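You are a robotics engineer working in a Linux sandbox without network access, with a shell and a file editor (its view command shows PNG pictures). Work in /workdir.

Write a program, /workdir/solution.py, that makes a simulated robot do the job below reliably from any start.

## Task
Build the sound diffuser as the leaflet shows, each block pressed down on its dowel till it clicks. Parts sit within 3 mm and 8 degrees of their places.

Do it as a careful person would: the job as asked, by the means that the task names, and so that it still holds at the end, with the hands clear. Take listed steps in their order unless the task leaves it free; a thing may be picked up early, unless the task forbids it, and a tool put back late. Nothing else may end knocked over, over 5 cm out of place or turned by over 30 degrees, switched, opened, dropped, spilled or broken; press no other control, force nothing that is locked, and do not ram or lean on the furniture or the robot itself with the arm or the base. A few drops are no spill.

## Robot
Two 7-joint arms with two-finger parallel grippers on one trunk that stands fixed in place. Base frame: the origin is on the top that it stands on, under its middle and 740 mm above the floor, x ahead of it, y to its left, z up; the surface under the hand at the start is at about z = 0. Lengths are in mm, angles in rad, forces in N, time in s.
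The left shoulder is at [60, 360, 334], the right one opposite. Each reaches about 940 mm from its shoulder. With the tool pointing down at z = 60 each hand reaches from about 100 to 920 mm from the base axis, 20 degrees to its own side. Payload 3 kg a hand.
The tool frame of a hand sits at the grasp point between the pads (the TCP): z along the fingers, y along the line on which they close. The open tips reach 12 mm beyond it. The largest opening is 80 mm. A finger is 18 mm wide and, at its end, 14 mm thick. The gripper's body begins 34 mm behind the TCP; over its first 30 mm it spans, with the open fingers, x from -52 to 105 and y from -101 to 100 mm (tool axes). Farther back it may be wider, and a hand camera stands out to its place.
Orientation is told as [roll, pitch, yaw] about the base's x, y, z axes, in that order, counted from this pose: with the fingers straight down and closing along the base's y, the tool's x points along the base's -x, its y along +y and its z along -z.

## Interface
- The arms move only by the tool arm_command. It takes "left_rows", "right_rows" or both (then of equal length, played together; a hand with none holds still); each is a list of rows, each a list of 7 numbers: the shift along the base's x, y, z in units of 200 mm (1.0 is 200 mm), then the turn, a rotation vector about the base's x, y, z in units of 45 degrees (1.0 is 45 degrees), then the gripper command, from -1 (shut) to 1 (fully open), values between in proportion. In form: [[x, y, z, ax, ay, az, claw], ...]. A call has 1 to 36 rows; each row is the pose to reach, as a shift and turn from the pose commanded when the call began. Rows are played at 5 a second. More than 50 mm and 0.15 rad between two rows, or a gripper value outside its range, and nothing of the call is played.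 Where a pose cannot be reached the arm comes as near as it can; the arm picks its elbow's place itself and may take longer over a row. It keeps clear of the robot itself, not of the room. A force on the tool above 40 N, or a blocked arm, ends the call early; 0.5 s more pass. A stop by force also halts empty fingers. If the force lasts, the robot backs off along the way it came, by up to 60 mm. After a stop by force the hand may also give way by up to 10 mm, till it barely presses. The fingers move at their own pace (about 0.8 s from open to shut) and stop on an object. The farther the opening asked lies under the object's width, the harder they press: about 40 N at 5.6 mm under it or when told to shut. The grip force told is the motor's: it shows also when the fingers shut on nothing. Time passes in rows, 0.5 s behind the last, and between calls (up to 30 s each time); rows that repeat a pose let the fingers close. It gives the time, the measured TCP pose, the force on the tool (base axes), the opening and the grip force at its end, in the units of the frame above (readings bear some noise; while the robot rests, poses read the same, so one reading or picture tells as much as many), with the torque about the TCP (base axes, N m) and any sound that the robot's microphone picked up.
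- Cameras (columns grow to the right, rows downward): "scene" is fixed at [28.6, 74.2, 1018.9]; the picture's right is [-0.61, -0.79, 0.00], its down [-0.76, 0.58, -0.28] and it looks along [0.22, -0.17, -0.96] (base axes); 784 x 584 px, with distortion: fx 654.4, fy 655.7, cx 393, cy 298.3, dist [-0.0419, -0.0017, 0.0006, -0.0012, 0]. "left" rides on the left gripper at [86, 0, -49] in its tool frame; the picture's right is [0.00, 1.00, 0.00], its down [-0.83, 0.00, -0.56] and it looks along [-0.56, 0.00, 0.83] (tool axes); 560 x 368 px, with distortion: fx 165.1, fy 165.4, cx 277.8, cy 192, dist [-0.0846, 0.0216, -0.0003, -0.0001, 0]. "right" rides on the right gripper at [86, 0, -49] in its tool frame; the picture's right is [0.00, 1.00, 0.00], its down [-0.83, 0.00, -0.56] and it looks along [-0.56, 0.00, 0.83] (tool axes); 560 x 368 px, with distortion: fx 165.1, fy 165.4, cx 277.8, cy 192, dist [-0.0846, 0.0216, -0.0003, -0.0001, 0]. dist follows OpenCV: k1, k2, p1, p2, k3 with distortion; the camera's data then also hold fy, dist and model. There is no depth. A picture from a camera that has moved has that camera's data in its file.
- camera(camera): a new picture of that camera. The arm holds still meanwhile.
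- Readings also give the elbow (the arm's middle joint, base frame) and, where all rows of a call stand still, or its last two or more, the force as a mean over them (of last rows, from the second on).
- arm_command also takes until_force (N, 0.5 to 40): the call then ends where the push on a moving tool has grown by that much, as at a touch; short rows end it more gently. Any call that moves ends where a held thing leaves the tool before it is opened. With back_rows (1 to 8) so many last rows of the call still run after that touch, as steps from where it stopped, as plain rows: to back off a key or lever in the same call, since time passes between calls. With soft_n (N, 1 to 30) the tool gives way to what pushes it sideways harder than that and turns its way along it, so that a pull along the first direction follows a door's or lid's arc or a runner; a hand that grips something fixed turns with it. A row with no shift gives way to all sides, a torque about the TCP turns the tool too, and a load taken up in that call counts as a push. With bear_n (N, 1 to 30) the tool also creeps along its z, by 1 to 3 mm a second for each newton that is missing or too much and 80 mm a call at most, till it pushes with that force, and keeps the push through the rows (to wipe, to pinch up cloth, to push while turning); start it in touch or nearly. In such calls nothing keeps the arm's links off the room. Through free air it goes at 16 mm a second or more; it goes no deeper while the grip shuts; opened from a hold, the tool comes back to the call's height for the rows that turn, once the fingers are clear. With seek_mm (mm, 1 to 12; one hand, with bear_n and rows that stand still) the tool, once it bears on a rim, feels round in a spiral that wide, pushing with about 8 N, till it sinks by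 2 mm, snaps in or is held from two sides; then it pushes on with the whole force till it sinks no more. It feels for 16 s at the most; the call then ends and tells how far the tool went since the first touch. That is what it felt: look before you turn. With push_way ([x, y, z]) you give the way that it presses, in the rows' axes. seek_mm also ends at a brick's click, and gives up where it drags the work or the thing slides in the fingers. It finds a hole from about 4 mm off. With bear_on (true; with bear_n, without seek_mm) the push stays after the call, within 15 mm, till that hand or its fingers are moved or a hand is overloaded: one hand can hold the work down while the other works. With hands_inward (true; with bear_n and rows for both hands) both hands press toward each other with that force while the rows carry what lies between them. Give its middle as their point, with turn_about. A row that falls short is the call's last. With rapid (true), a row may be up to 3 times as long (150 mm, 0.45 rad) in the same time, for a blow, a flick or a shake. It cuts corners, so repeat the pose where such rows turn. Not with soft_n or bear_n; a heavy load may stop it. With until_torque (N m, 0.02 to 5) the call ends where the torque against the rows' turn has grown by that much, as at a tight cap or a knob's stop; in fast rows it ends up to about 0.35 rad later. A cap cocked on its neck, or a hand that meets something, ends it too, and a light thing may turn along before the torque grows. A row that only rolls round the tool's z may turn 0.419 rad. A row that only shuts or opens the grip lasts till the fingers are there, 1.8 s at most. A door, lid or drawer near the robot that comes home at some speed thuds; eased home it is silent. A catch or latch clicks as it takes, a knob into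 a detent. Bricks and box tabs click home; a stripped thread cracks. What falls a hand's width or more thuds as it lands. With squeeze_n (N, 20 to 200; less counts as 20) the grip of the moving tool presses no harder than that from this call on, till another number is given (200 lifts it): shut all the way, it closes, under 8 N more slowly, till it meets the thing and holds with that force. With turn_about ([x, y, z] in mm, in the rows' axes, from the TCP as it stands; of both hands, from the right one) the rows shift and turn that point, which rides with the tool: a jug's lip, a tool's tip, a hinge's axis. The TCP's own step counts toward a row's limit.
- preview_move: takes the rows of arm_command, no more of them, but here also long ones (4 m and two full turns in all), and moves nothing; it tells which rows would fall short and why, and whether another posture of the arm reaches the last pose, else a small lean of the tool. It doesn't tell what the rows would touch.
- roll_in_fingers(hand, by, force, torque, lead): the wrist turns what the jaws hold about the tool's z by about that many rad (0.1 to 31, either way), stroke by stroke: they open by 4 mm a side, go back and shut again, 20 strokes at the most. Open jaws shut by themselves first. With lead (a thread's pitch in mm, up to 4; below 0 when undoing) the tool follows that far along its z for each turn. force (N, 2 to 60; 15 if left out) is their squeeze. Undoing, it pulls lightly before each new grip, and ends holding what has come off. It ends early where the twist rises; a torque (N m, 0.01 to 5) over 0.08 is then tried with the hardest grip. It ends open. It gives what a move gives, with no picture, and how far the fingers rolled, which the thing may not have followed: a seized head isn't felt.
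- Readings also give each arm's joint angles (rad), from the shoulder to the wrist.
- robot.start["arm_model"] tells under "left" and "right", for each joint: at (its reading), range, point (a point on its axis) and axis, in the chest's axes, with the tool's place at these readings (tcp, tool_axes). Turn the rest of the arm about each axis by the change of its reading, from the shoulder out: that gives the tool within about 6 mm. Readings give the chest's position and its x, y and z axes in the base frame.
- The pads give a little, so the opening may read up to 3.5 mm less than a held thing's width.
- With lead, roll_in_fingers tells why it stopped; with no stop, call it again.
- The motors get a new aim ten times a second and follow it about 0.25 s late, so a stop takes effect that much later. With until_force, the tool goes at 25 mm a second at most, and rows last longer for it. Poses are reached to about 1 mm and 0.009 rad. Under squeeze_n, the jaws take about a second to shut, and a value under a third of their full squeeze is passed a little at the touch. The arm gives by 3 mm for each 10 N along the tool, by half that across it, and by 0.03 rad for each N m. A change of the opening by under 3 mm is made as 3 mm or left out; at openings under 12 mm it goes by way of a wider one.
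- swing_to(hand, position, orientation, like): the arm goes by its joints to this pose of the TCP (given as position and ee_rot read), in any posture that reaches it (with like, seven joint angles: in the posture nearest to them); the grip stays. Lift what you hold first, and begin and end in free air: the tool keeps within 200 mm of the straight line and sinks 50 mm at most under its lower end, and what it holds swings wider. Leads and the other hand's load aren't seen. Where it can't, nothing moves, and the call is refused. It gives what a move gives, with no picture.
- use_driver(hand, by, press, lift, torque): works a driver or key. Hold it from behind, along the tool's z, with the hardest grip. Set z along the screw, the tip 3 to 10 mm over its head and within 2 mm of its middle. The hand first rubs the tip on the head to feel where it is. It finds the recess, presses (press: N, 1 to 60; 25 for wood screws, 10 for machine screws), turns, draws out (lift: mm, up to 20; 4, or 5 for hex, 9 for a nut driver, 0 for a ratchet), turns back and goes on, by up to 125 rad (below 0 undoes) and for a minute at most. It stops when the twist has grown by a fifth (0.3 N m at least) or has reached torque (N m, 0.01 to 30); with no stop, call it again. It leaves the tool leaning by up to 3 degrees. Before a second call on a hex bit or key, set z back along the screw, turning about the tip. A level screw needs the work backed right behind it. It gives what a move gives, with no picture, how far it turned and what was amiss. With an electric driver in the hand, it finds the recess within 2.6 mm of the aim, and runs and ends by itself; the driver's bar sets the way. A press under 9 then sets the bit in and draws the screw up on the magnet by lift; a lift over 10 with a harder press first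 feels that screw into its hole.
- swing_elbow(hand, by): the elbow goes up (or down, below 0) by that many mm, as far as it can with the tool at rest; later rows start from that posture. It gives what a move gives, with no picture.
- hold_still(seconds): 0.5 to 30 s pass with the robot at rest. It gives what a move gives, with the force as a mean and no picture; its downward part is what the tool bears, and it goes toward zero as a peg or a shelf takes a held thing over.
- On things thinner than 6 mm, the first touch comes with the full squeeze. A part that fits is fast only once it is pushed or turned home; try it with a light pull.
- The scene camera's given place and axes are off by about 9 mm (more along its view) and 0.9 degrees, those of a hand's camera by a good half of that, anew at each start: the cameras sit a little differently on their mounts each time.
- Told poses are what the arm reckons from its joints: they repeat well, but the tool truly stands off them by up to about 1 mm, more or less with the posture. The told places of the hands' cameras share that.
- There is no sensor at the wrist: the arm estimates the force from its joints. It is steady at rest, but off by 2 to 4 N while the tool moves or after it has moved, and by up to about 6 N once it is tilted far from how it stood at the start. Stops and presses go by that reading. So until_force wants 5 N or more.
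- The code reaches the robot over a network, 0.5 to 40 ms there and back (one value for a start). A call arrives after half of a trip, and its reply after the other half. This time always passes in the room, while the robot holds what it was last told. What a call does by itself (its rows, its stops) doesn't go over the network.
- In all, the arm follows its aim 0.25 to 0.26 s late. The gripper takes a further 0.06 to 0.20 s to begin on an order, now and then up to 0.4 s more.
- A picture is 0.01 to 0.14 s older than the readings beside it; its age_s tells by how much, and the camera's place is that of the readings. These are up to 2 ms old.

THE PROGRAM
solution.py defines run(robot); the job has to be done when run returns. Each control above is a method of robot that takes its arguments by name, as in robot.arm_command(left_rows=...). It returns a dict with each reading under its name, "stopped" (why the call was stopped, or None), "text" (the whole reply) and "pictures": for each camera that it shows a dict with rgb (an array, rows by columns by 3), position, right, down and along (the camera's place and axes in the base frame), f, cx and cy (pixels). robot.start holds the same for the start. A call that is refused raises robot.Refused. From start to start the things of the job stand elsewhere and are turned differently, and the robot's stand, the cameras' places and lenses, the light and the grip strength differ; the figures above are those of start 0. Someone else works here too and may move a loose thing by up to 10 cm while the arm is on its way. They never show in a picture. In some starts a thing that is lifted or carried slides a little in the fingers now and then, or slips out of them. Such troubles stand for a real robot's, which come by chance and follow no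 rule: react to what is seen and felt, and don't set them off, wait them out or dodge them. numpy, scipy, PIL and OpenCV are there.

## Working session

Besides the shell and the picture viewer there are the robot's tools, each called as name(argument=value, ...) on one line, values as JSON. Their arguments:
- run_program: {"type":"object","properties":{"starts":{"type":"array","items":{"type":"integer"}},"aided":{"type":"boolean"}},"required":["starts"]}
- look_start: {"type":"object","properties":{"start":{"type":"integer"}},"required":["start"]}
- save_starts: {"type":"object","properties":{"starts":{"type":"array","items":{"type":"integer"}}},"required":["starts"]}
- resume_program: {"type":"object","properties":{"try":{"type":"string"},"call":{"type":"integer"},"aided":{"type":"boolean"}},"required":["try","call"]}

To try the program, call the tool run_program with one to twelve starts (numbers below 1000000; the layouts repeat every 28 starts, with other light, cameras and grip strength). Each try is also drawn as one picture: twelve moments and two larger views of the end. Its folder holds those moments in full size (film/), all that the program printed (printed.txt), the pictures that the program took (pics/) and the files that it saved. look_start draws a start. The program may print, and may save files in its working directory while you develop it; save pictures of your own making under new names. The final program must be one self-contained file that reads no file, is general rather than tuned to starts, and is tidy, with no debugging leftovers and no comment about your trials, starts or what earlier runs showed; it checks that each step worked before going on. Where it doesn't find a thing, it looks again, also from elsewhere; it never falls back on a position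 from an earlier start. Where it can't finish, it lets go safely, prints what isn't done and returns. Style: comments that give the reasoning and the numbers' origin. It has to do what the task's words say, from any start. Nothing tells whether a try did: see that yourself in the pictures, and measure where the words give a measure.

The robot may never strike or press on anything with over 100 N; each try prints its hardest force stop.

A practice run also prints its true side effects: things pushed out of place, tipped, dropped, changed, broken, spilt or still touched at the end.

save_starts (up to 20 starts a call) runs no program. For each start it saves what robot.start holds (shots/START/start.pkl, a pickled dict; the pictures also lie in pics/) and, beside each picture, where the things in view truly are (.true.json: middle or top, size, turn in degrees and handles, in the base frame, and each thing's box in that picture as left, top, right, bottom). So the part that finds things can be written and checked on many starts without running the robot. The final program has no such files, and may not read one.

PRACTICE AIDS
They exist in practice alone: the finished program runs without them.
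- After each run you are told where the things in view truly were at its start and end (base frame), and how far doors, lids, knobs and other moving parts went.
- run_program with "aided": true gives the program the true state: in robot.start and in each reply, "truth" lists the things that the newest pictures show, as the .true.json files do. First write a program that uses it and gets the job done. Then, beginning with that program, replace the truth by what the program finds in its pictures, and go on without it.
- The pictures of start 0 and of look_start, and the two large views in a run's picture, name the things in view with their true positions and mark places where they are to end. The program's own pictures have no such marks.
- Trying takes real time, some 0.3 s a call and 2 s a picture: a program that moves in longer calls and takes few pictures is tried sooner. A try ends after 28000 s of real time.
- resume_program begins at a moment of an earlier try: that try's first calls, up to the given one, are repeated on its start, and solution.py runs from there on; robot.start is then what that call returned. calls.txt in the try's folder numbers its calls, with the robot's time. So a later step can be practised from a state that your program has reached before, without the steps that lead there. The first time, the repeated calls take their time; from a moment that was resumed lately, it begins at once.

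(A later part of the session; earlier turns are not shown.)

```bash
cd /workdir; cat src/e_job.py
```

```text
# ---------------------------------------------------------------------------------------- the job

# Places of the left hand's camera (x, y, z, yaw and tilt in degrees); the right hand's are their mirror images.
# The overview covers the bench from above, the side views add its near corners from elsewhere.
OVERVIEW = [(340, 330, 390, 0, 25), (290, 0, 420, 0, 25), (290, -130, 380, -60, 20), (170, -60, 340, -90, 10)]
SIDE_VIEWS = [(330, 160, 330, 0, 10), (220, 570, 360, 50, 25)]
# These are counted from the board's middle and face three ways, which sets the mount's error apart.
AROUND_BOARD = [(0, 60, 250, -90, 10), (50, 0, 250, -160, 10), (-40, 0, 240, 0, 0)]
TOUCH = 10      # N; the force reading is off by up to 6 N while the tool moves
LIKELY = 0.3    # least score of a block that is expected in the pictures
CERTAIN = 0.45  # and of one that is to be added to the list


class Builder:
    def __init__(self, robot):
        self.robot = robot
        self.arms = [Arm(robot, 'right'), Arm(robot, 'left')]
        self.arm = None     # the arm at work; the other one is parked
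        self.bench = Bench(self.arms)
        self.grip = None    # the grip by which a block is held just now
        self.hold = None    # and that block, in the tool frame

    # ---- getting about

    def way_out(self):
        """The waypoints to the gate. From a tight place the hand first goes back the way it came, bit by bit."""
        arm, bench, trail = self.arm, self.bench, self.arm.trail[::-1]
        for first in range(0, 150, 5):
            way = bench.route(arm, arm.pose, arm.gate, OPEN_HAND)
            if way and arm.can_follow(way):
                return way
            arm.move(*(bench.raised(pose, OPEN_HAND) for pose in [arm.pose] + trail[first:first + 5]))
        raise Trouble(f'the {arm.name} hand finds no way out')

    def to_gate(self, arm):
        arm.opening = 80.0
        if arm.facing is not None:      # by the joints, so that the work begins in the usual posture
            arm.swing(arm.solve(arm.gate[None])[1][0])
            arm.facing = None
        elif arm is self.arm:
            arm.travel(*self.way_out())
        else:                           # from where it stood at the start
            arm.travel(arm.pose + UP * max(0, arm.gate[2] - arm.pose[2]), arm.gate)

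    def park(self, arm, work=(260, 0)):
        """Reach out to the arm's own side, with the shoulder's narrow side towards the other hand's work."""
        if arm.facing is None:
            self.to_gate(arm)
        facing = arm.bearing(np.array(work))
        # The first joint points at the work or away from it, whichever is nearer to the arm's own side. The
        # upper arm leans away from the work, and the third joint turns the forearm out to the side.
        first = wrap(0.7 - arm.side * facing, np.pi) - 0.7
        lean, third = -0.4 * np.cos(first + arm.side * facing), -np.pi / 2 - first
        arm.swing(np.array([first, lean, third, 1.85 - lean * np.cos(third), 0, 1.3, 0]))
        arm.facing = facing
        if arm is self.arm:
            self.arm = None

    def use(self, arm, work=(260, 0)):
        """Give the bench to this arm. The other's shoulder is in the way of work within 260 mm of its column."""
        other = next(other for other in self.arms if other is not arm)
        work = np.array(work[:2])
        if other.facing is None or (np.linalg.norm(work - other.shoulder[:2]) < 260
                                    and abs(other.bearing(work) - other.facing) > 0.3):
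            self.park(other, work)
        if arm is self.arm:
            self.way_out()      # from where it can get out, it can get anywhere
        else:
            self.to_gate(arm)
            self.arm = arm

    def by_turns(self):
        return sorted(self.arms, key=lambda arm: arm is not self.arm)

    def look_from_any(self, poses):
        """A list with the picture from the first of the poses that the arm gets to, or an empty one."""
        arm = self.arm
        arm.opening = 80.0
        for pose in poses:
            way = self.bench.route(arm, arm.pose, pose, OPEN_HAND)
            if way and arm.can_follow(way):
                arm.travel(*way)
                return [arm.look()]
        return []

    def look_from(self, stations, origin=(0, 0)):
        arm, views = self.arm, []
        for x, y, z, yaw, tilt in stations:
            pose = np.array([origin[0] + x, origin[1] + arm.side * y, z, arm.side * np.radians(yaw), 0, np.radians(tilt)])
            pose[:3] -= tool_axes(pose) @ CAMERA
            views += self.look_from_any([pose])
        if not views:
            raise Trouble(f'the {arm.name} hand cannot get to where it is to look from')
        return views

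    # ---- finding things

    def get_bearings(self):
        """Calibrate both cameras on the board, read the leaflet and list the blocks."""
        bench, views = self.bench, []
        for arm in self.arms:
            self.use(arm)
            for stations in (OVERVIEW, SIDE_VIEWS + OVERVIEW, OVERVIEW):
                own = self.look_from(stations)[-len(OVERVIEW):]
                count, place = max((find_dowels(view) for view in own[1:]), key=lambda found: found[0])
                if count > 10:
                    own += self.look_from(AROUND_BOARD, place)
                    place = calibrate(own[1:], place)
                    if place is not None:
                        break
            else:
                raise Trouble('the backboard was not found')
            views += own
        bench.board = Board(place)
        for arm in self.arms[::-1] + [None]:
            leaflet = read_leaflet(views)
            if leaflet and self.suits_dowels(leaflet[0], views):
                break
            if arm is None:
                raise Trouble('the leaflet could not be read')
            self.use(arm)
            views += self.look_from([(x, y, 330, yaw, 25) for x, y, yaw in ((300, 0, -90), (300, -150, -120), (330, 100, -60))])
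        bench.board.design, bench.leaflet = leaflet[0], [leaflet[1]]
        self.list_blocks(views)
        self.survey(views)

    def suits_dowels(self, design, views):
        """Whether the cells that the plan leaves empty are just those without a dowel."""
        board = self.bench.board
        dowels = CELLS @ turn(board.place[2]).T + [*board.place[:2], DOWEL_TOP - 1]
        colours = np.array([view.colour(dowels) + 8 for view in views[-len(AROUND_BOARD):] if view.sees(dowels).all()])
        if not len(colours):
            return True
        warm = np.log(colours[..., 0] / colours[..., 2]).mean(0)
        empty = np.array([kind is None for kind in design])
        return not empty.all() and warm[empty].max(initial=-np.inf) < warm[~empty].min()

    def list_blocks(self, views):
        """The first list of the loose blocks; none has fallen yet, so they all lie level."""
        bench = self.bench
        for kind in reversed(HEIGHT):   # tall ones first, as they hide the low ones
            for block in candidates(views, kind, bench.solids()):
                if block.score > CERTAIN and bench.lacks(kind) and bench.could_be(block):
                    bench.blocks.append(block)
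        for block in bench.blocks:
            find_hole(block, views, bench.solids(block))

    def take_stock(self, views):
        """Follow the board, and strike off the blocks that are no longer as they are listed."""
        bench, board = self.bench, self.bench.board
        board.follow(closest(views, board.place, 3), [])
        for block in bench.blocks:
            found = follow(block, views, bench.solids(block))
            if found is None or np.linalg.norm((found.centre - block.centre)[:2]) > 5:
                bench.strike_off(block)

    def look_around(self, place):
        """Close-ups of a place from all sides; the other arm helps out where one reaches too few of them."""
        views = {}
        for arm, side in itertools.product(self.by_turns(), np.arange(4) * np.pi / 2):
            poses = [] if views.get(side) else self.bench.viewpoints(arm, place, side)
            if poses and (arm is self.arm or sum(map(len, views.values())) < 3):
                self.use(arm, place)
                views[side] = self.look_from_any(poses)
        return sum(views.values(), [])

    def search(self, kind, views, in_vain):
        """Take close-ups of the likeliest place for a lacking block, and list the block if they bear it out."""
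        bench, solids = self.bench, self.bench.solids()
        guesses = candidates(views, kind, solids)
        guesses += [tumbled(views, kind, solids, lost.centre, 130) for lost in bench.lost if lost.kind == kind]
        guess = max(filter(bench.could_be, guesses), default=None,
                    key=lambda g: g.score - 0.3 * sum(np.linalg.norm(g.centre - place) < 30 for place in in_vain))
        if guess is None:
            in_vain.append(np.full(3, np.inf))
            return
        views += self.look_around(guess.centre)
        block = tumbled(views, kind, solids, guess.centre, 45)
        if block.score > CERTAIN and bench.could_be(block):
            find_hole(block, views, solids)
            bench.blocks.append(block)
        else:
            in_vain.append(guess.centre)

    def survey(self, views):
        """Search for the blocks that the list lacks, from more places if need be, and find the free spots."""
        bench = self.bench
        elsewhere = list(zip(self.by_turns(), (SIDE_VIEWS, SIDE_VIEWS + OVERVIEW)))
        for kind in reversed(HEIGHT):
            in_vain = []
            while bench.lacks(kind) and len(in_vain) < 4:
                if in_vain and elsewhere:
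                    arm, stations = elsewhere.pop(0)
                    self.use(arm)
                    views += self.look_from(stations)
                self.search(kind, views, in_vain)
        bench.lost = [block for block in bench.lost if bench.lacks(block.kind)]
        columns = np.array([arm.shoulder[:2] for arm in self.arms])
        corners = np.array([*columns, *(box.centre[:2] for box in [bench.board.slab(), *bench.leaflet, *bench.blocks])])
        spots = flat_spots(views, bench.blocks, bench.solids(), corners)
        bench.spots = spots[np.linalg.norm(spots[:, None, :2] - columns, axis=-1).min(1) > 190]

    def find_again(self, block, listed, view):
        """A loose block in a new picture; it is struck off the list if it is gone or has moved."""
        found = follow(block, [view], self.bench.solids(listed))
        if found is None or np.linalg.norm(found.centre - listed.centre) > 8:
            self.bench.strike_off(listed)
            raise Trouble(f'a {block.kind} block is no longer where it was')
        return found

    def look_for_hole(self, block):
        """Look at the block's ends till it is clear which of them has the hole."""
        ends = [end for end in (block.axes[:, 2], -block.axes[:, 2]) if end[2] > -0.5]
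        for arm, end in itertools.product(self.by_turns(), ends):
            if block.sure >= 1:
                return
            poses = self.bench.viewpoints(arm, block.centre + end * block.half[2], np.arctan2(end[1], end[0]))
            if poses:
                self.use(arm, block.centre)
            for view in self.look_from_any(poses):
                seen = self.find_again(block, block, view)
                find_hole(seen, [view], self.bench.solids(block))
                block.axes, block.sure = seen.axes, seen.sure

    # ---- one move

    def checked(self, move):
        """Find the move's waypoints, and ask the robot whether its arm can follow them."""
        grip, arm, route = move.grip, move.grip.arm, self.bench.route
        move.way_on = route(arm, grip.pose, move.pose, gripper(grip.width) + FITTINGS + [grip.hold])
        if move.way_on is None or not self.bench.within_reach(arm, np.array([grip.pose, move.pose])).all():
            return False
        self.use(arm, grip.pose)
        move.way_in = route(arm, arm.pose, grip.pose, OPEN_HAND)
        if move.way_in is None:
            return False
        way = [*move.way_in, grip.pose, move.way_on[0]]
        if arm.can_follow(way + move.way_on[1:] + [move.pose]):
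            return True
        self.bench.failed.append((arm, move.pose if arm.can_follow(way) else grip.pose))
        return False

    def pick(self, move):
        """Go down on the block in stages, with a picture at each, since someone may move it meanwhile."""
        grip, arm, bench = move.grip, self.arm, self.bench
        block, hold, pose = grip.block, grip.hold, grip.pose
        arm.opening = grip.opening
        bench.failed.append((arm, pose))    # till it has worked
        arm.travel(*move.way_in)
        bench.strike_off(block)             # so that it is measured anew if this fails
        over_top = block.top + 10 - placed(gripper(grip.opening)[:4], pose[None]).bottom.min()
        back = np.r_[turn(*pose[3:5])[:, 2], 0, 0, 0] / np.cos(pose[4])     # upward, along the gripped faces
        for height in (over_top, 0, None):
            block = self.find_again(block, grip.block, arm.look())
            pose = pose_for(hold, block, pose)
            if height is None:
                break
            arm.travel(pose + back * over_top + UP * (arm.pose[2] - pose[2] - over_top))
            if not arm.move(pose + back * height, step=5, until_force=TOUCH) and arm.pose[2] > pose[2] + 2.5:
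                raise Trouble(f'the hand met something on its way down to a {block.kind} block')
        if np.linalg.norm(pose[:2] - arm.pose[:2]) > 3.5:
            raise Trouble(f'a {block.kind} block moved between the fingers')
        arm.set_opening(0)
        if abs(arm.read('gripper_width') + 0.5 - grip.width) > 1.5:     # the pads give by about half a millimetre
            arm.set_opening(grip.opening)
            raise Trouble(f'the fingers did not close squarely on a {block.kind} block')
        # The fingers centre the block and square it up; only its place along the pads is left to chance.
        hold.centre = block.held_at(arm.measured()).centre * [1, 0, 1]
        self.grip, self.hold = grip, hold
        bench.lost.pop()
        bench.failed.pop()

    def drag(self, move):
        """Draw a block along under the shut fingertips; where it ends up has to be seen."""
        grip, arm = move.grip, self.arm
        self.bench.failed.append((arm, grip.pose))
        arm.opening = 80.0
        arm.travel(*move.way_in)
        self.find_again(grip.block, grip.block, arm.look())
        self.bench.strike_off(grip.block)
        arm.set_opening(0)
        arm.move(grip.pose - 5 * UP, step=5, until_force=TOUCH)
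        arm.play(np.tile(arm.pose, (6, 1)), bear_n=TOUCH, push_way=[0, 0, -1])
        arm.move(arm.pose + move.pose - grip.pose, step=4, bear_n=TOUCH, push_way=[0, 0, -1])
        raise Trouble(f'a {grip.block.kind} block had to be dragged into the open')

    def held_block(self):
        pose = self.arm.measured()
        return self.hold.carried(pose[:3], tool_axes(pose))

    def check_hold(self):
        """Take a picture and measure how the block sits in the fingers, where it may slide or swivel."""
        if self.arm.read('gripper_width') < self.grip.width - 10:
            raise Trouble(f'a {self.hold.kind} block slipped out of the fingers')
        view, pose = self.arm.look(), self.arm.measured()
        found = follow_held(self.held_block(), view, pose)
        if found.score > LIKELY:
            self.hold = found.held_at(pose)
        return view

    def let_go(self, opening):
        """Open, and rise clear. Returns the block as it should now stand."""
        block = self.held_block()
        self.arm.set_opening(opening)
        self.grip = self.hold = None
        self.arm.rise(self.bench.raised(self.arm.pose, OPEN_HAND)[2])
        return block

    def put_down(self, move):
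        arm, bench = self.arm, self.bench
        target = move.grip.hold.carried(move.pose[:3], tool_axes(move.pose))
        arm.travel(*move.way_on)
        clear = arm.move(move.pose + UP * 30, step=5, until_force=TOUCH)
        self.check_hold()
        pose = pose_for(self.hold, target, move.pose)
        if clear:   # the last leg aims below the bench and ends at the touch
            arm.travel(pose + UP * (arm.pose[2] - pose[2]))
            arm.move(pose - UP * 8, step=2.5, until_force=TOUCH)
        if not -6 < self.held_block().bottom - target.bottom < 8:   # a tray's floor is at 4 mm, its rim at 12
            bench.shunned.append(target)
            raise Trouble(f'a {target.kind} block found no flat place to stand')
        bench.shunned += [move.grip.block] * (not move.grip.upright)
        target.centre = self.let_go(move.grip.width + 16).centre
        bench.blocks.append(target)
        bench.blocks[-1] = self.find_again(target, target, arm.look())

    def aim(self, move):
        """The tool's pose with the block on its seat, from one picture of both the block and the board."""
        board = self.bench.board
        view, before = self.check_hold(), board.block(move.cell)
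        # The pads must bear on the block's sides with some 5 of their 18 mm, or the push would twist it out.
        pads = (PADS * UP[:3] - self.hold.centre) @ self.hold.axes
        if pads[2] > self.hold.half[2] + 4.5 or np.abs(pads[:2]).max() > 12.5:
            raise Trouble(f'a {self.hold.kind} block has slid too far in the fingers to be pressed')
        seen, seat = board.follow([view], self.bench.blocks + [self.held_block()]), board.block(move.cell)
        if not seen or np.linalg.norm(seat.centre - before.centre) > 18:
            raise Trouble('the board is no longer where it was')
        sideways = move.grip.hold.carried(move.pose[:3], tool_axes(move.pose)).axes[:, 0] @ seat.axes
        seat.axes = seat.axes @ turn(np.round(np.arctan2(sideways[1], sideways[0]) / (np.pi / 2)) * np.pi / 2)
        # Blur makes the block look slimmer, and so half a pixel farther from the camera than it is.
        seat.centre += 0.7 * turn(move.pose[3])[:, 0]
        return pose_for(self.hold, seat, move.pose)

    def push(self, force):
        """Push straight down up to that force. Returns how far the block then stands above the board."""
        self.arm.move(self.arm.pose - UP * (self.held_block().bottom - BOARD_TOP + 14), step=2.5, until_force=force)
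        return self.held_block().bottom - BOARD_TOP

    def press(self):
        """Push a block that is on its dowel till the catch takes, which it does at 20 to 30 N."""
        for force in (26, 34):
            if not self.arm.clicked:
                self.push(force)

    def insert(self, move):
        """Lower the block between its neighbours onto the dowel, and press till it clicks."""
        arm, board = self.arm, self.bench.board
        dowel = DOWEL_TOP - BOARD_TOP
        way = [np.r_[0.7 * away, height + past, 0, 0, 0] for height, away in board.rims(move.cell) for past in (5, -3)]
        way += [UP * (dowel + 5), UP * -4]
        arm.travel(*move.way_on)
        seat = self.aim(move)
        arm.travel(seat + way[0] + UP * (arm.pose[2] - seat[2] - way[0][2]))
        arm.move(seat + way[0] + 3 * UP, step=5, until_force=TOUCH)
        for attempt in range(7):
            # If it didn't go in, the aim is off by more than the picture shows: try round about.
            seat = self.aim(move) + np.r_[0.8 * RING[3 * attempt % 8] * (attempt > 0), 0, 0, 0]
            arm.travel(seat + way[0])
            arm.move(*(seat + offset for offset in way[1:]), step=2.5, until_force=12)
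            short = self.held_block().bottom - BOARD_TOP
            if short > dowel + 4 and attempt > 1:       # again on a neighbour's rim: feel for the gap
                arm.play(np.tile(arm.pose, (3, 1)), bear_n=14, seek_mm=3, push_way=[0, 0, -1])
                short = self.push(12)
            if 5 < short < dowel + 4:                   # on the dowel's chamfer it may just need another push
                short = self.push(16)
            if 5 < short < dowel + 4:                   # on its tip: feel for the hole
                arm.play(np.tile(arm.pose, (3, 1)), bear_n=16, seek_mm=3, push_way=[0, 0, -1])
                short = self.held_block().bottom - BOARD_TOP
            if short <= 5:
                self.press()
            if arm.clicked:
                return
            arm.rise(seat[2] + way[0][2])
        move.grip.block.sure = 0    # it may be upside down after all
        raise Trouble(f'a {self.hold.kind} block would not go down on its dowel')

    def leave_seated(self, move):
        board = self.bench.board
        block = self.let_go(move.grip.width + 4)
        board.seated.add(move.cell)
        view = self.arm.look()
        board.follow([view], self.bench.blocks)
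        if not self.is_seated(move.cell, [view]):
            board.seated.remove(move.cell)
            self.bench.lost.append(block)
            raise Trouble(f'a {block.kind} block is not on its dowel after the press')

    def is_seated(self, cell, views):
        """Whether the pictures show the cell's block within the 3 mm and 8 degrees that the task allows."""
        board = self.bench.board
        block = board.block(cell)
        others = [board.block(other) for other in board.seated - {cell}] + self.bench.blocks
        found = refine(block, views, others, (1, 1, 1, 1e-3, 1e-3, 0.03))
        return (found.score > LIKELY and np.linalg.norm(found.centre - block.centre) < 3
                and found.axes[:, 0] @ block.axes[:, 0] > np.cos(np.radians(8)))

    def carry(self, move):
        self.bench.failed.append((self.arm, move.pose))     # till it has worked
        self.arm.clicked = False
        if move.cell is None:
            self.put_down(move)
        else:
            if move.cell == self.bench.board.threaded(move.grip.block):
                # It fell onto its dowel and may have clicked already, so it isn't lifted: square it and press.
                self.arm.move(self.aim(move), step=2.5, until_force=12)
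                self.press()
            else:
                self.insert(move)
            self.leave_seated(move)
        self.bench.failed.pop()

    def clear_hand(self, at_once=False):
        """After trouble: rise, and put down what the fingers may still hold, on a free spot or at once."""
        arm, bench = self.arm, self.bench
        if self.grip and arm.read('gripper_width') < self.grip.width - 10:
            bench.lost.append(self.held_block())
            del bench.failed[-1:]   # a slip says nothing against the goal
            self.grip = self.hold = None
        if not self.grip:           # higher than usual, as a fallen block may lie on top of the others
            arm.rise(max(bench.raised(arm.pose, OPEN_HAND)[2], CEILING + 70))
            return
        parts = gripper(self.grip.width) + FITTINGS + [self.hold]
        arm.rise(bench.raised(arm.pose, parts)[2])
        for move in [] if at_once else bench.onto_spots(self.grip, clear_of=[]):
            move.way_on = bench.route(arm, arm.pose, move.pose, parts)
            if move.way_on and arm.can_follow([*move.way_on, move.pose]):
                self.carry(move)
                return
        arm.move(arm.pose - UP * self.held_block().bottom, step=3, until_force=TOUCH)
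        bench.lost.append(self.let_go(self.grip.width + 8))

    # ---- the whole

    def advance(self, kind):
        """One move towards the blocks of this kind; any that has fallen onto the board is dealt with first."""
        bench = self.bench
        strays = [block for block in bench.blocks if bench.board.slab(200).gap(block) < 3]
        blocks = [block for block in bench.blocks if block.kind == kind]
        for block in strays + blocks:
            self.look_for_hole(block)
        for _ in range(2):      # poses that have failed are tried again only if nothing else is left
            moves = itertools.chain(bench.moves([stray for stray in strays if stray.kind == kind]),
                                    bench.moves(strays, clear_of=[]), bench.moves(blocks))
            for move in filter(self.checked, itertools.islice(moves, 150)):
                self.pick(move)
                self.carry(move)
                return
            for move in filter(self.checked, bench.drags(blocks + strays)):
                self.drag(move)
            bench.failed, bench.shunned = [], []
        raise Trouble(f'no {kind} block can be taken')

    def build(self):
        self.get_bearings()
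        board, troubles, upset = self.bench.board, 0, False
        for _ in range(100):    # 18 blocks, a few second grips, and ample spare
            kind = next((kind for kind in HEIGHT if board.open_cells(kind)), None)
            if kind is None:
                return
            try:
                if upset:
                    self.use(self.by_turns()[0])
                    self.clear_hand()
                    views = self.look_from(OVERVIEW)
                    self.take_stock(views)
                    self.survey(views)
                    upset = False
                before = len(board.seated)
                self.advance(kind)
                troubles *= len(board.seated) == before
            except (Trouble, self.robot.Refused) as trouble:
                print(f'{trouble}; looking again')
                troubles, upset = troubles + 1, True
                if troubles == 12:
                    break
        raise Trouble(f'the {kind} blocks could not all be put on')

    def finish(self):
        """Let go, look the work over and take the hands clear. Returns the cells that lack their block."""
        board, views = self.bench.board, []
        for attempt in range(4):
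            try:
                if self.arm:
                    self.clear_hand(at_once=attempt > 1)
                    if board and board.design:
                        views = self.look_from([(0, 0, 330, 0, 10), (0, 0, 330, -90, 10)], board.place)
                    self.park(self.arm)
            except (Trouble, self.robot.Refused) as trouble:
                print(trouble)
        if not board or not board.design:
            return None
        if views:
            board.follow(views, [])
        return [cell for cell, kind in enumerate(board.design)
                if kind and (cell not in board.seated or views and not self.is_seated(cell, views))]


def run(robot):
    builder = Builder(robot)
    try:
        builder.build()
    except (Trouble, robot.Refused) as trouble:
        print(f'Stopping: {trouble}.')
    lacking = builder.finish()
    if lacking is None:
        print('Not done: no block is on the board.')
    elif lacking:
        design = builder.bench.board.design
        print('Not done:', ', '.join(f'{design[cell]} block in row {cell // 5 + 1}, column {cell % 5 + 1}' for cell in lacking))
    else:
        print('Done: every block has clicked onto its dowel.')
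```

```bash
cd /workdir; cat src/c_arm.py src/debug.py; cat dev/lp.py
```

```text
# ---------------------------------------------------------------------------------------- arms

class Arm:
    """One arm: its moves in terms of poses, its camera, and what it can reach."""

    def __init__(self, robot, name):
        self.robot, self.name, self.side = robot, name, 1 if name == 'left' else -1
        self.reply, self.calibration = robot.start, Calibration()
        model = robot.start['arm_model'][name]
        chest, chest_axes = np.array(robot.start['chest position']), np.array(robot.start['chest axes']).T
        self.model_angles, self.limits = np.array(model['at']), np.array(model['range']).T
        self.pivots = np.array(model['point']) @ chest_axes.T + chest
        self.hinges = unit(np.array(model['axis']) @ chest_axes.T)
        self.tcp, self.tool = chest_axes @ model['tcp'] + chest, chest_axes @ np.array(model['tool_axes']).T
        self.shoulder = self.pivots[0]
        # The gate between work and parking place is higher than the leaflet and clear of the arm's column.
        self.gate = np.array([420, self.side * 560, 400, self.side * 0.5, 0, 0])
        self.pose = np.zeros(6)     # the pose last commanded
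        self.pose = self.measured()
        self.trail = []             # the poses that it has come through since its last swing
        self.opening = 80.0         # the opening last commanded; 0 while the fingers hold a block
        self.clicked = False        # whether a click was heard since this was last reset
        self.facing = None          # while the arm is parked, the bearing of the work that it is parked for

    def read(self, key):
        return np.array(self.reply[f'{self.name}_{key}'], float)

    def measured(self):
        angles = Rotation.from_euler('xyz', self.read('ee_rot')).as_euler('ZXY')
        return np.r_[self.read('position'), self.pose[3:] + wrap(angles - self.pose[3:])]

    def rows(self, poses):
        turns = Rotation.from_matrix(tool_axes(poses) @ tool_axes(self.pose).T).as_rotvec()
        # Beyond half a turn the shortest rotation vector jumps to the other side; keep it with the yaw instead.
        past = (turns[:, 2] * (poses[:, 3] - self.pose[3]) < 0) & (np.abs(poses[:, 3] - self.pose[3]) > 2)
        turns[past] -= 2 * np.pi * unit(turns[past])
        rows = np.c_[(poses[:, :3] - self.pose[:3]) / 200, turns / (np.pi / 4), np.full(len(poses), self.opening / 40 - 1)]
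        return {f'{self.name}_rows': rows.tolist()}

    def play(self, poses, **options):
        """One call of arm_command; returns whether it ran to its end."""
        self.reply = self.robot.arm_command(**self.rows(poses), **options)
        self.clicked |= any(line.startswith('heard') and 'snap' in line for line in self.reply['text'].splitlines())
        stopped, at = self.reply['stopped'], self.measured()
        if not stopped and 'out of reach' not in self.reply['text'] and 'bear_n' not in options:
            self.trail += [self.pose, *poses[:-1]]
            self.pose = poses[-1]
            return True
        if stopped and "row's line" in stopped:     # the robot's aim stays on the path, level with the tool
            path = spaced([self.pose, *poses], 0.1, 0.002)
            at = path[nearest(path, at)]
        self.trail += [self.pose, *poses[:nearest(poses, at)]]
        self.pose = at
        if stopped and 'left the tool' in stopped:
            raise Trouble('a block slipped out of the fingers')
        return False

    def move(self, *waypoints, step=40.0, **options):
        """Go through the waypoints; each is repeated once, since the arm lags a row behind and would cut corners."""
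        path = [self.pose] + [pose for pose in waypoints for _ in range(2)]
        poses = spaced(path[:-1], step, 0.13)
        return all(self.play(poses[first:first + 36], **options) for first in range(0, len(poses), 36))

    def travel(self, *waypoints):
        """A move through free air. If it is stopped all the same, the hand goes back 60 mm the way it came."""
        path = np.vstack([self.pose, spaced([self.pose, *waypoints], 20, 0.06)])
        if not self.move(*waypoints):
            reason = self.reply['stopped'] or 'out of reach'
            self.move(*path[nearest(path, self.pose)::-1][:4])
            raise Trouble(f'the {self.name} hand stopped on its way ({reason})')

    def rise(self, height):
        """Straight up to that height of the TCP; going up from anywhere is safe, as nothing overhangs."""
        if height > self.pose[2]:
            self.move(self.pose + UP * (height - self.pose[2]))

    def set_opening(self, opening):
        self.opening = opening
        self.play(self.pose[None])

    def swing(self, angles):
        """Go by the joints to about these angles."""
        tcp, axes, _, _ = self.chain(angles[None])
        orientation = Rotation.from_matrix(axes[0] @ DOWN).as_euler('xyz')
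        self.reply = self.robot.swing_to(hand=self.name, position=tcp[0].tolist(), orientation=orientation.tolist(),
                                         like=angles.tolist())
        self.pose, self.trail = self.unwound(self.measured()), []
        if self.reply['stopped']:
            raise Trouble(f'the {self.name} arm stopped in its swing ({self.reply["stopped"]})')

    def can_follow(self, waypoints):
        """The robot's own word on a path, asked for in coarse rows so that it fits into one call."""
        poses = spaced([self.pose, *waypoints], 200, 0.8)[:36]
        return self.robot.preview_move(**self.rows(poses))['text'].startswith('every row is in reach')

    def look(self):
        picture = self.robot.camera(camera=self.name)['pictures'][self.name]
        pose = self.measured()
        hand = [part.carried(pose[:3], tool_axes(pose)) for part in gripper(self.read('gripper_width'))]
        return View(picture, self.calibration, hand)

    def chain(self, angles):
        """The tool's places and axes, and the joints' pivots and hinges, for an array of joint angles."""
        axes, origin, pivots, hinges = np.eye(3)[None], np.zeros((len(angles), 3)), [], []
        for pivot, hinge, change in zip(self.pivots, self.hinges, (angles - self.model_angles).T[..., None, None]):
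            pivots.append(axes @ pivot + origin)
            hinges.append(np.broadcast_to(axes @ hinge, origin.shape))
            cross = np.cross(np.eye(3), hinge)
            axes = axes @ (np.eye(3) + np.sin(change) * cross + (1 - np.cos(change)) * cross @ cross)
            origin = pivots[-1] - axes @ pivot
        return axes @ self.tcp + origin, axes @ self.tool, np.stack(pivots, 1), np.stack(hinges, 1)

    def bearing(self, poses):
        return np.arctan2(poses[..., 1] - self.shoulder[1], poses[..., 0] - self.shoulder[0])

    def twist(self, poses):
        """How far the last joint is from the middle of its range, roughly, at these poses."""
        return poses[..., 3] - self.bearing(poses) - self.side * self.limits[:, 6].mean()

    def unwound(self, poses):
        """The same poses with the yaw counted the way that the last joint can turn."""
        poses = np.array(poses, float)
        poses[..., 3] += wrap(self.twist(poses)) - self.twist(poses)
        return poses

    def solve(self, poses):
        """Which poses the arm reaches in its usual posture (elbow up, third joint at rest), and how."""
        wanted, bearing = tool_axes(poses), self.bearing(poses)
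        angles = np.stack(np.broadcast_arrays(-self.side * bearing, 0.3, 0, 2.2, 0, 0.7,
                                              self.side * (poses[:, 3] - bearing)), 1)
        for _ in range(20):     # damped least squares, with 300 mm weighing as much as one radian
            tcp, axes, pivots, hinges = self.chain(angles)
            miss = np.c_[(poses[:, :3] - tcp) / 300, Rotation.from_matrix(wanted @ axes.transpose(0, 2, 1)).as_rotvec()]
            slopes = np.concatenate([np.cross(hinges, tcp[:, None] - pivots) / 300, hinges], 2)
            slopes[:, 2] = 0
            step = slopes @ np.linalg.solve(slopes.transpose(0, 2, 1) @ slopes + 2e-3 * np.eye(6), miss[..., None])
            step = step[..., 0] / np.maximum(1, np.abs(step).max(1) / 0.4)
            angles = np.clip(angles + step, self.limits[0] + 0.04, self.limits[1] - 0.04)
        # With the elbow nearly straight, the model's 6 mm of error decide whether a pose is in reach.
        return (np.linalg.norm(miss, axis=1) < 4e-3) & (angles[:, 3] > 0.45), angles, pivots[:, 4]




# ======== development logging
import pickle as _pk, time as _tm, copy as _cp, sys as _sys, traceback as _tb
np.set_printoptions(precision=2, suppress=True, linewidth=200)
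_LOG, _PICS, _B = open('trace.txt', 'w'), [], [None]
def _p(*a): print(*a, file=_LOG, flush=True)
def _wrap(cls, name, after):
    f = getattr(cls, name)
    def g(self, *a, **k):
        t = _tm.process_time(); r = f(self, *a, **k); after(self, r, _tm.process_time() - t, *a, **k); return r
    setattr(cls, name, g)
def _play(s, r, t, poses, **k):
    extra = [l for l in s.reply['text'].split('\n') if l.startswith('heard') or 'reach' in l or 'went since' in l]
    _p('   %6.1f %s' % (s.reply['time'], s.name[0]), len(poses), poses[-1], k or '', 'err', (s.measured() - poses[-1])[:4] * [1, 1, 1, 57.3], 'F', s.read('contact_force'), 'w', s.read('gripper_width'), (s.reply['stopped'] or '')[11:90].replace('the force on the tool changed by as much as was asked; the c', 'F').replace(' hand', ''), extra or '')
_wrap(Arm, 'play', _play)
_wrap(Arm, 'swing', lambda s, r, t, a: _p('   swing', s.name, a, s.read('joint angles'), s.reply['stopped']))
def _look(s):
    r = s.robot.camera(camera=s.name); picture = r['pictures'][s.name]; pose = s.measured(); b = _B[0]
    _PICS.append(dict(pic=picture, pose=pose, width=float(s.read('gripper_width')), arm=s.name, cal=s.calibration, truth=r.get('truth'), by=_sys._getframe(1).f_code.co_name, up=_sys._getframe(2).f_code.co_name,
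                      board=_cp.deepcopy(b.bench.board), blocks=_cp.deepcopy(b.bench.blocks), hold=_cp.deepcopy(b.hold), leaflet=b.bench.leaflet, spots=b.bench.spots, time=s.reply['time']))
    _p('   pic', len(_PICS) - 1, _PICS[-1]['by'])
    v = View(picture, s.calibration, [part.carried(pose[:3], tool_axes(pose)) for part in gripper(s.read('gripper_width'))]); v.index = len(_PICS) - 1
    return v
Arm.look = _look
def _can(s, waypoints):
    t = s.robot.preview_move(**s.rows(spaced([s.pose, *waypoints], 200, 0.8)[:36]))['text']
    if not t.startswith('every'): _p('   PREVIEW', s.name, np.array(waypoints).round(2).tolist(), s.read('joint angles'), t[25:200])
    return t.startswith('every row is in reach')
Arm.can_follow = _can
_lg = Builder.let_go
def _let(s, opening):
    if s.arm.clicked and opening < 45:
        b = s.held_block(); v = s.arm.look(); ax = tool_axes(s.arm.measured()); bd = _cp.deepcopy(s.bench.board)
        f = _refine(b, [v], [], (1, 0.7, 1, 0.003, 0.008, 0.003), ax); _bf(bd, [v], s.bench.blocks + [f]); c = _M[0].cell
        flat = turn(s.arm.pose[3]) @ DOWN
        _p('  BIAS', s.arm.name, b.kind, 'tilt %.2f' % s.arm.pose[5], 'kin', (b.centre - bd.block(c).centre) @ flat, 'pic', (f.centre - bd.block(c).centre) @ flat, '%.2f' % f.score)
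    return _lg(s, opening)
Builder.let_go = _let; _bf = Board.follow; _M = [None]
_follow = follow
def follow(block, view, others):
    r = _follow(block, view, others)
    if r is None: _p('  follow GONE', block.kind, block.centre)
    else: _p('  follow', r.kind, r.centre, 'd', r.centre - block.centre, 'score %.2f sure %.1f' % (r.score, r.sure), 'hidden' * (r is block))
    return r
_held = Block.held_at
def _hold(s, r, t): _p('  hold', s.hold.centre, 'pitch %.2f' % np.degrees(wrap(np.arctan2(*s.hold.axes[[0, 2], int(np.abs(s.hold.axes[1]).argmin())]), np.pi / 2)), 'score %.2f' % s.hold.score)
_last = [0]; _refine = refine
def refine(*a, **k):
    r = _refine(*a, **k); _last[0] = r.score; return r
_wrap(Builder, 'check_hold', _hold)
_wrap(Board, 'search', lambda s, r, t, v, m, reach, n: _p('  search', reach, r[0] * [1, 1, 57.3], '%.2f %.1fs' % (r[1], t)))
_wrap(Board, 'follow', lambda s, r, t, *a: _p('  board', s.place * [1, 1, 57.3], r, '%.1fs' % t))
_wrap(Builder, 'is_seated', lambda s, r, t, c, v: _p('  seated', c, r, '%.2f' % _last[0]))
_wrap(Builder, 'take_stock', lambda s, r, t, v: _p('  lost', [(b.kind, b.centre.round()) for b in s.bench.lost]))
def _truth(b):
    T = [t for p in _PICS[-4:] for t in p['truth'] or [] if t['name'].startswith(b.kind) and 'block' in t['name']]
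    if not T: return ''
    c = [np.r_[t['centre'][:2], np.mean(t['foot_top_z'])] for t in T]; k = np.linalg.norm(np.array(c) - b.centre, axis=1).argmin()
    return 'TRUE d %s tilt %s' % (c[k] - b.centre, T[k]['tilt'])
_tumbled = tumbled
def tumbled(views, kind, known, near, reach):
    t = _tm.process_time(); b = _tumbled(views, kind, known, near, reach)
    _p('  tumbled', kind, 'pics', len(_PICS), 'n', len(views), near, reach, '->', b.centre, 'tilt %.0f lean %.0f score %.2f' % (np.degrees(np.arccos(min(1, abs(b.axes[2, 2])))), np.degrees(np.arccos(min(1, np.abs(b.axes[2]).max()))), b.score), '%.0fs' % (_tm.process_time() - t), _truth(b))
    _CALLS.append(dict(views=[v.index for v in views], kind=kind, known=_cp.deepcopy(known), near=near, reach=reach, found=_cp.deepcopy(b), pics=len(_PICS)))
    return b
_CALLS = []
_carry = Builder.carry; _rng = [None]; DROP = 0.0
def _drop(s, move):
    if _rng[0] is None: _rng[0] = np.random.default_rng(int(abs(s.robot.start['pictures']['scene']['position'][0]) * 1000))
    rng, arm = _rng[0], s.arm
    if _sys._getframe(1).f_code.co_name == 'advance' and rng.random() < DROP and len(_DROPS) < 10:
        poses = spaced([arm.pose, *[w for w in move.way_on for _ in range(2)], move.pose + UP * 16], 40, 0.13)
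        mode = rng.random(); n = len(spaced([arm.pose, *[w for w in move.way_on for _ in range(2)]], 40, 0.13))
        k = min(n, rng.integers(3, 10)) if mode < 0.5 else rng.integers(3, n + 1) if mode < 0.8 else rng.integers(n, len(poses) + 1)
        poses = poses[:k + 1][:36]; rows = arm.rows(poses); key = next(iter(rows))
        if k >= n: rows[key] += [rows[key][-1][:] for _ in range(min(3, 36 - len(poses)))]
        for row in rows[key][-2:]: row[6] = (move.grip.width + 8) / 40 - 1
        arm.reply = s.robot.arm_command(**rows); arm.pose = arm.measured(); arm.set_opening(move.grip.width + 8)
        _p('DROP', move.grip.block.kind, 'row', k, n, 'at', s.held_block().centre); _DROPS.append(1)
        arm.move(arm.pose + UP * 25); s.bench.lost.append(s.held_block()); s.grip = s.hold = None
        raise Trouble('test drop')
    return _carry(s, move)
_DROPS = []; Builder.carry = _drop
_wrap(Builder, 'survey', lambda s, r, t, v: _p('STOCK', [s.bench.lacks(k) for k in HEIGHT], len(v), '%.0fs' % t, ' '.join('%s(%d,%d,%d)%s%.2f/%.1f' % (b.kind[0], *b.centre, '' if b.axes[2, 2] > .9 else 'L' if b.axes[2, 2] > -.9 else 'U', b.score, b.sure) for b in s.bench.blocks)))
_pick = Builder.pick; _T = [0]
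def _pk2(s, m):
    _M[0] = m; g = m.grip; _p('MOVE', g.arm.name, g.block.kind, g.block.centre, g.pose, g.opening, '->', m.cell, m.pose, 'cost %.1f' % g.cost, 'cpu %.0f' % _tm.process_time()); return _pick(s, m)
Builder.pick = _pk2
_init = Builder.__init__
def _i(s, r): _B[0] = s; _init(s, r)
Builder.__init__ = _i
_ti = Trouble.__init__
def _t(s, *a): _p('TROUBLE', *a); _ti(s, *a)
Trouble.__init__ = _t
_run = run
def run(robot):
    try: _run(robot)
    finally: _pk.dump(_flat(_PICS), open('pics.pkl', 'wb')); _pk.dump(_flat(_CALLS), open('calls.pkl', 'wb'))
def _flat(o):
    if isinstance(o, (Box, Board, Calibration)): return {'__': type(o).__name__, **_flat(vars(o))}
    if isinstance(o, dict): return {k: _flat(v) for k, v in o.items()}
    if isinstance(o, list): return [_flat(v) for v in o]
    return o
import pickle,sys,numpy as np,cv2
sys.path.insert(0,'/workdir/tmp')
from main import *
from sheet import sheet
np.set_printoptions(precision=2,suppress=True,linewidth=200)
def un(o):
    if isinstance(o,dict) and '__' in o:
        x=object.__new__(globals()[o['__']]); x.__dict__.update({k:un(v) for k,v in o.items() if k!='__'}); return x
    if isinstance(o,dict): return {k:un(v) for k,v in o.items()}
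    if isinstance(o,list): return [un(v) for v in o]
    return o
def load(run): return un(pickle.load(open(f'/workdir/runs/{run}/pics.pkl','rb')))
def view(p): return View(p['pic'],p['cal'],[part.carried(p['pose'][:3],tool_axes(p['pose'])) for part in gripper(p['width'])])
def draw(p,boxes=(),scale=2,gamma=.6,board=False,crop=None):
    v=view(p); im=cv2.resize(p['pic']['rgb'][...,::-1],None,fx=scale,fy=scale,interpolation=cv2.INTER_CUBIC); im=np.ascontiguousarray((255*(im/255.)**gamma).astype(np.uint8))
    def dots(P,c):
        for u,w in (v.project(P)+.5)*scale-.5: cv2.circle(im,(int(round(u)),int(round(w))),0,c,1)
    for b in boxes:
        P,W=b.edges(2); dots(P[v.sees(P,[b])],(0,255,0))
    if board:
        P,W,bx=p['board'].model([])(p['board'].place); dots(P[v.sees(P,bx+list(boxes))],(255,0,255))
    if crop: im=im[crop[1]*scale:crop[3]*scale,crop[0]*scale:crop[2]*scale].copy()
    return im
def held(p): return p['hold'].carried(p['pose'][:3],tool_axes(p['pose']))
_un=un
def un(o):
    x=_un(o)
    if isinstance(x,Block): x.half=np.array([SIDE,SIDE,HEIGHT[x.kind]])/2
    return x
```

View /workdir/runs/022_start51/film.png

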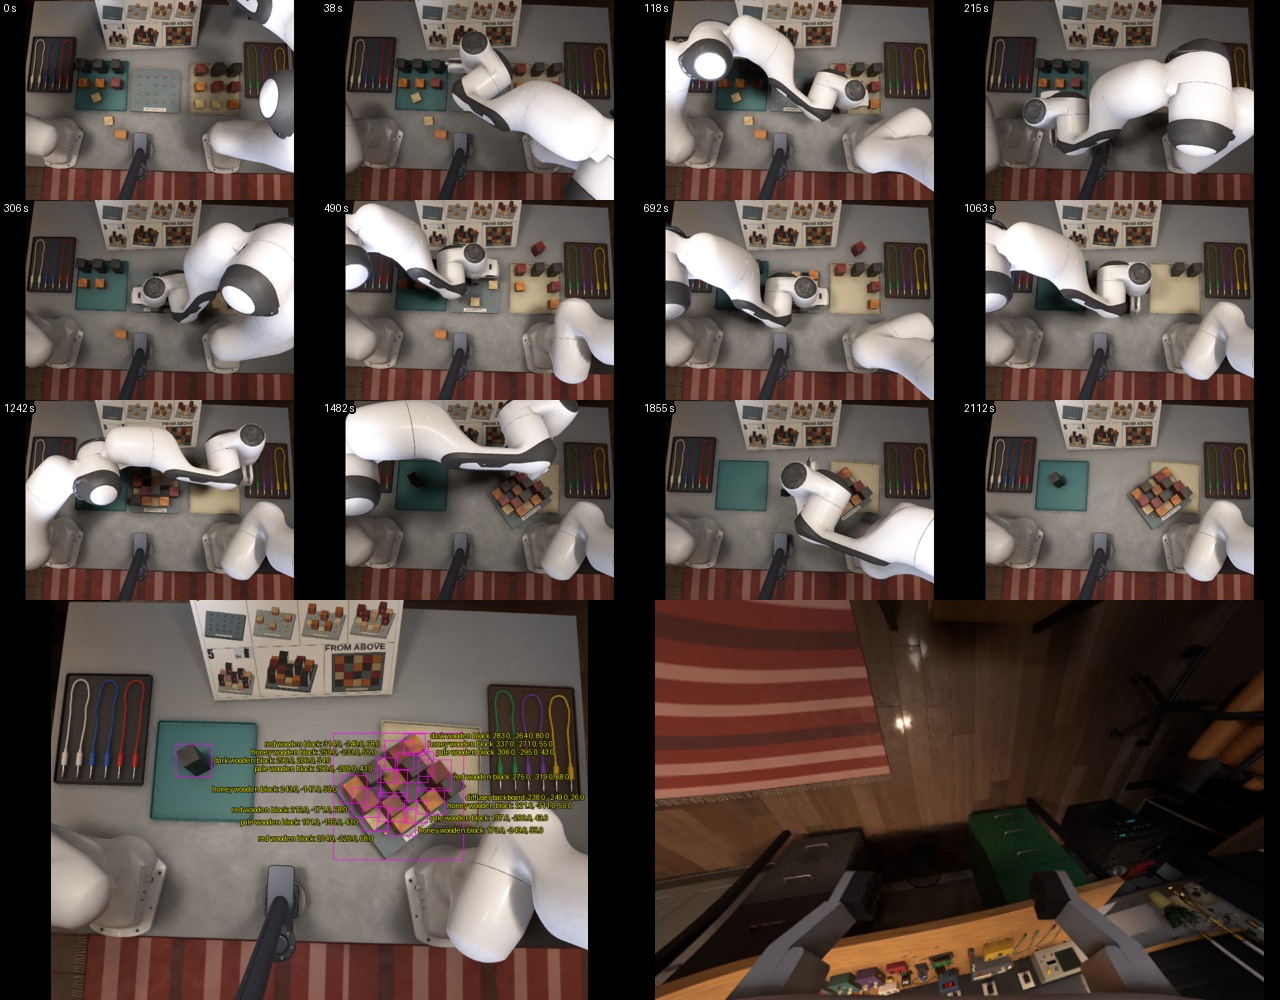

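```bash
cd /workdir; grep -n "TROUBLE\|MOVE" runs/022_start51/trace.txt | cut -c1-200 | tail -32
```

```text
568:MOVE right red [ 360.03 -250.64   41.59] [ 360.03 -250.64   72.99    1.64   -0.      0.  ] 54.0 -> 3 [326.26 -92.28  88.9    1.57   0.     0.  ] cost 1.3 cpu 273
604:MOVE right red [ 464.18 -332.21   37.1 ] [ 464.18 -332.21   68.5     0.54   -0.      0.  ] 54.0 -> 11 [247.64 -13.5   88.9    1.57   0.     0.  ] cost 1.5 cpu 277
640:MOVE right red [463.51 280.83  35.59] [463.51 280.83  66.99   2.61  -0.     0.  ] 54.0 -> 5 [287.15  24.58  88.9    1.57   0.     0.  ] cost 2.9 cpu 281
680:MOVE left red [549.18 315.69  36.72] [549.17 315.69  68.12  -0.53   0.    -0.  ] 54.0 -> 14 [ 248.22 -131.84   88.9    -1.57    0.      0.  ] cost 1.8 cpu 283
717:MOVE left dark [360.33 194.88  53.64] [360.32 194.87  97.54  -1.58   0.     0.  ] 54.0 -> 1 [324.57 -13.55 113.9   -1.56   0.     0.  ] cost 1.3 cpu 299
769:MOVE left dark [360.57 269.79  53.65] [360.57 269.78  97.55  -1.66  -0.     0.  ] 54.0 -> 15 [207.56  22.84 113.9   -1.56   0.     0.  ] cost 1.3 cpu 304
816:MOVE left dark [360.49 120.24  52.75] [360.49 120.24  96.65  -1.63  -0.    -0.  ] 54.0 -> 12 [248.6  -52.99 113.9   -1.56   0.    -0.  ] cost 1.4 cpu 307
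853:MOVE left dark [ 360.42 -326.06   53.46] [ 360.42 -326.06   97.36   -1.48    0.     -0.  ] 54.0 -> 8 [287.19 -91.73 113.9   -1.56   0.     0.  ] cost 2.7 cpu 310
890:MOVE left dark [ 361.31 -400.88   53.39] [ 361.23 -400.13   97.19   -1.47    0.     -0.26] 54.0 -> 19 [ 210.03 -132.34  113.8    -3.13    0.     -0.26] cost 4.0 cpu 313
927:TROUBLE the board is no longer where it was
929:TROUBLE a block slipped out of the fingers
951:MOVE left dark [ 150.67 -220.95   80.37] [ 150.75 -220.16  124.17   -2.49    0.01   -0.26] 54.0 -> 19 [ 208.45 -131.67  113.8     0.02    0.     -0.26] cost 3.1 cpu 365
970:TROUBLE the board is no longer where it was
995:MOVE left dark [295.97 207.57  53.28] [296.35 206.93  97.09  -1.04  -0.     0.26] 54.0 -> 19 [ 209.95 -131.65  113.8     0.02    0.      0.26] cost 2.1 cpu 393
1014:TROUBLE the board is no longer where it was
1039:MOVE left dark [296.65 209.33  51.79] [297.02 208.68  95.59  -1.06   0.     0.26] 54.0 -> 19 [ 208.45 -131.67  113.8    -3.12    0.      0.26] cost 2.1 cpu 423
1058:TROUBLE the board is no longer where it was
1083:MOVE left dark [295.63 208.45  51.46] [296.   207.79  95.26  -1.06   0.     0.26] 54.0 -> 19 [ 209.22 -132.41  113.8    -1.55    0.      0.26] cost 2.1 cpu 456
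1102:TROUBLE the board is no longer where it was
1127:MOVE left dark [296.27 208.65  51.83] [296.92 209.02  95.63  -2.62  -0.    -0.26] 54.0 -> 19 [ 209.19 -130.91  113.8    -1.55    0.     -0.26] cost 2.6 cpu 491
1146:TROUBLE the board is no longer where it was
1172:MOVE left dark [296.82 208.13  52.86] [297.46 208.52  96.67  -2.61   0.    -0.26] 54.0 -> 19 [ 209.22 -132.41  113.8    -4.69    0.     -0.26] cost 2.6 cpu 528
1191:TROUBLE the board is no longer where it was
1219:MOVE right dark [296.19 206.62  53.19] [296.57 205.97  96.99   2.1   -0.    -0.26] 54.0 -> 19 [ 209.19 -130.91  113.8     4.73    0.     -0.26] cost 3.2 cpu 567
1238:TROUBLE the board is no longer where it was
1263:MOVE right dark [297.11 207.87  54.19] [296.73 208.52  98.     2.1   -0.     0.26] 54.0 -> 19 [ 209.19 -130.91  113.8     1.59    0.      0.26] cost 3.2 cpu 601
1282:TROUBLE the board is no longer where it was
1308:MOVE right dark [296.75 206.99  54.  ] [301.66 198.57  97.8    2.1   -0.    -0.26] 54.0 -> 19 [ 218.95 -131.48  113.8     3.16    0.     -0.26] cost 4.7 cpu 633
1327:TROUBLE the board is no longer where it was
1352:MOVE right dark [296.82 207.88  54.02] [291.94 216.32  97.82   2.09  -0.     0.26] 54.0 -> 19 [ 218.95 -131.48  113.8     0.02    0.      0.26] cost 4.7 cpu 671
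1371:TROUBLE the board is no longer where it was
1372:TROUBLE the dark blocks could not all be put on
```

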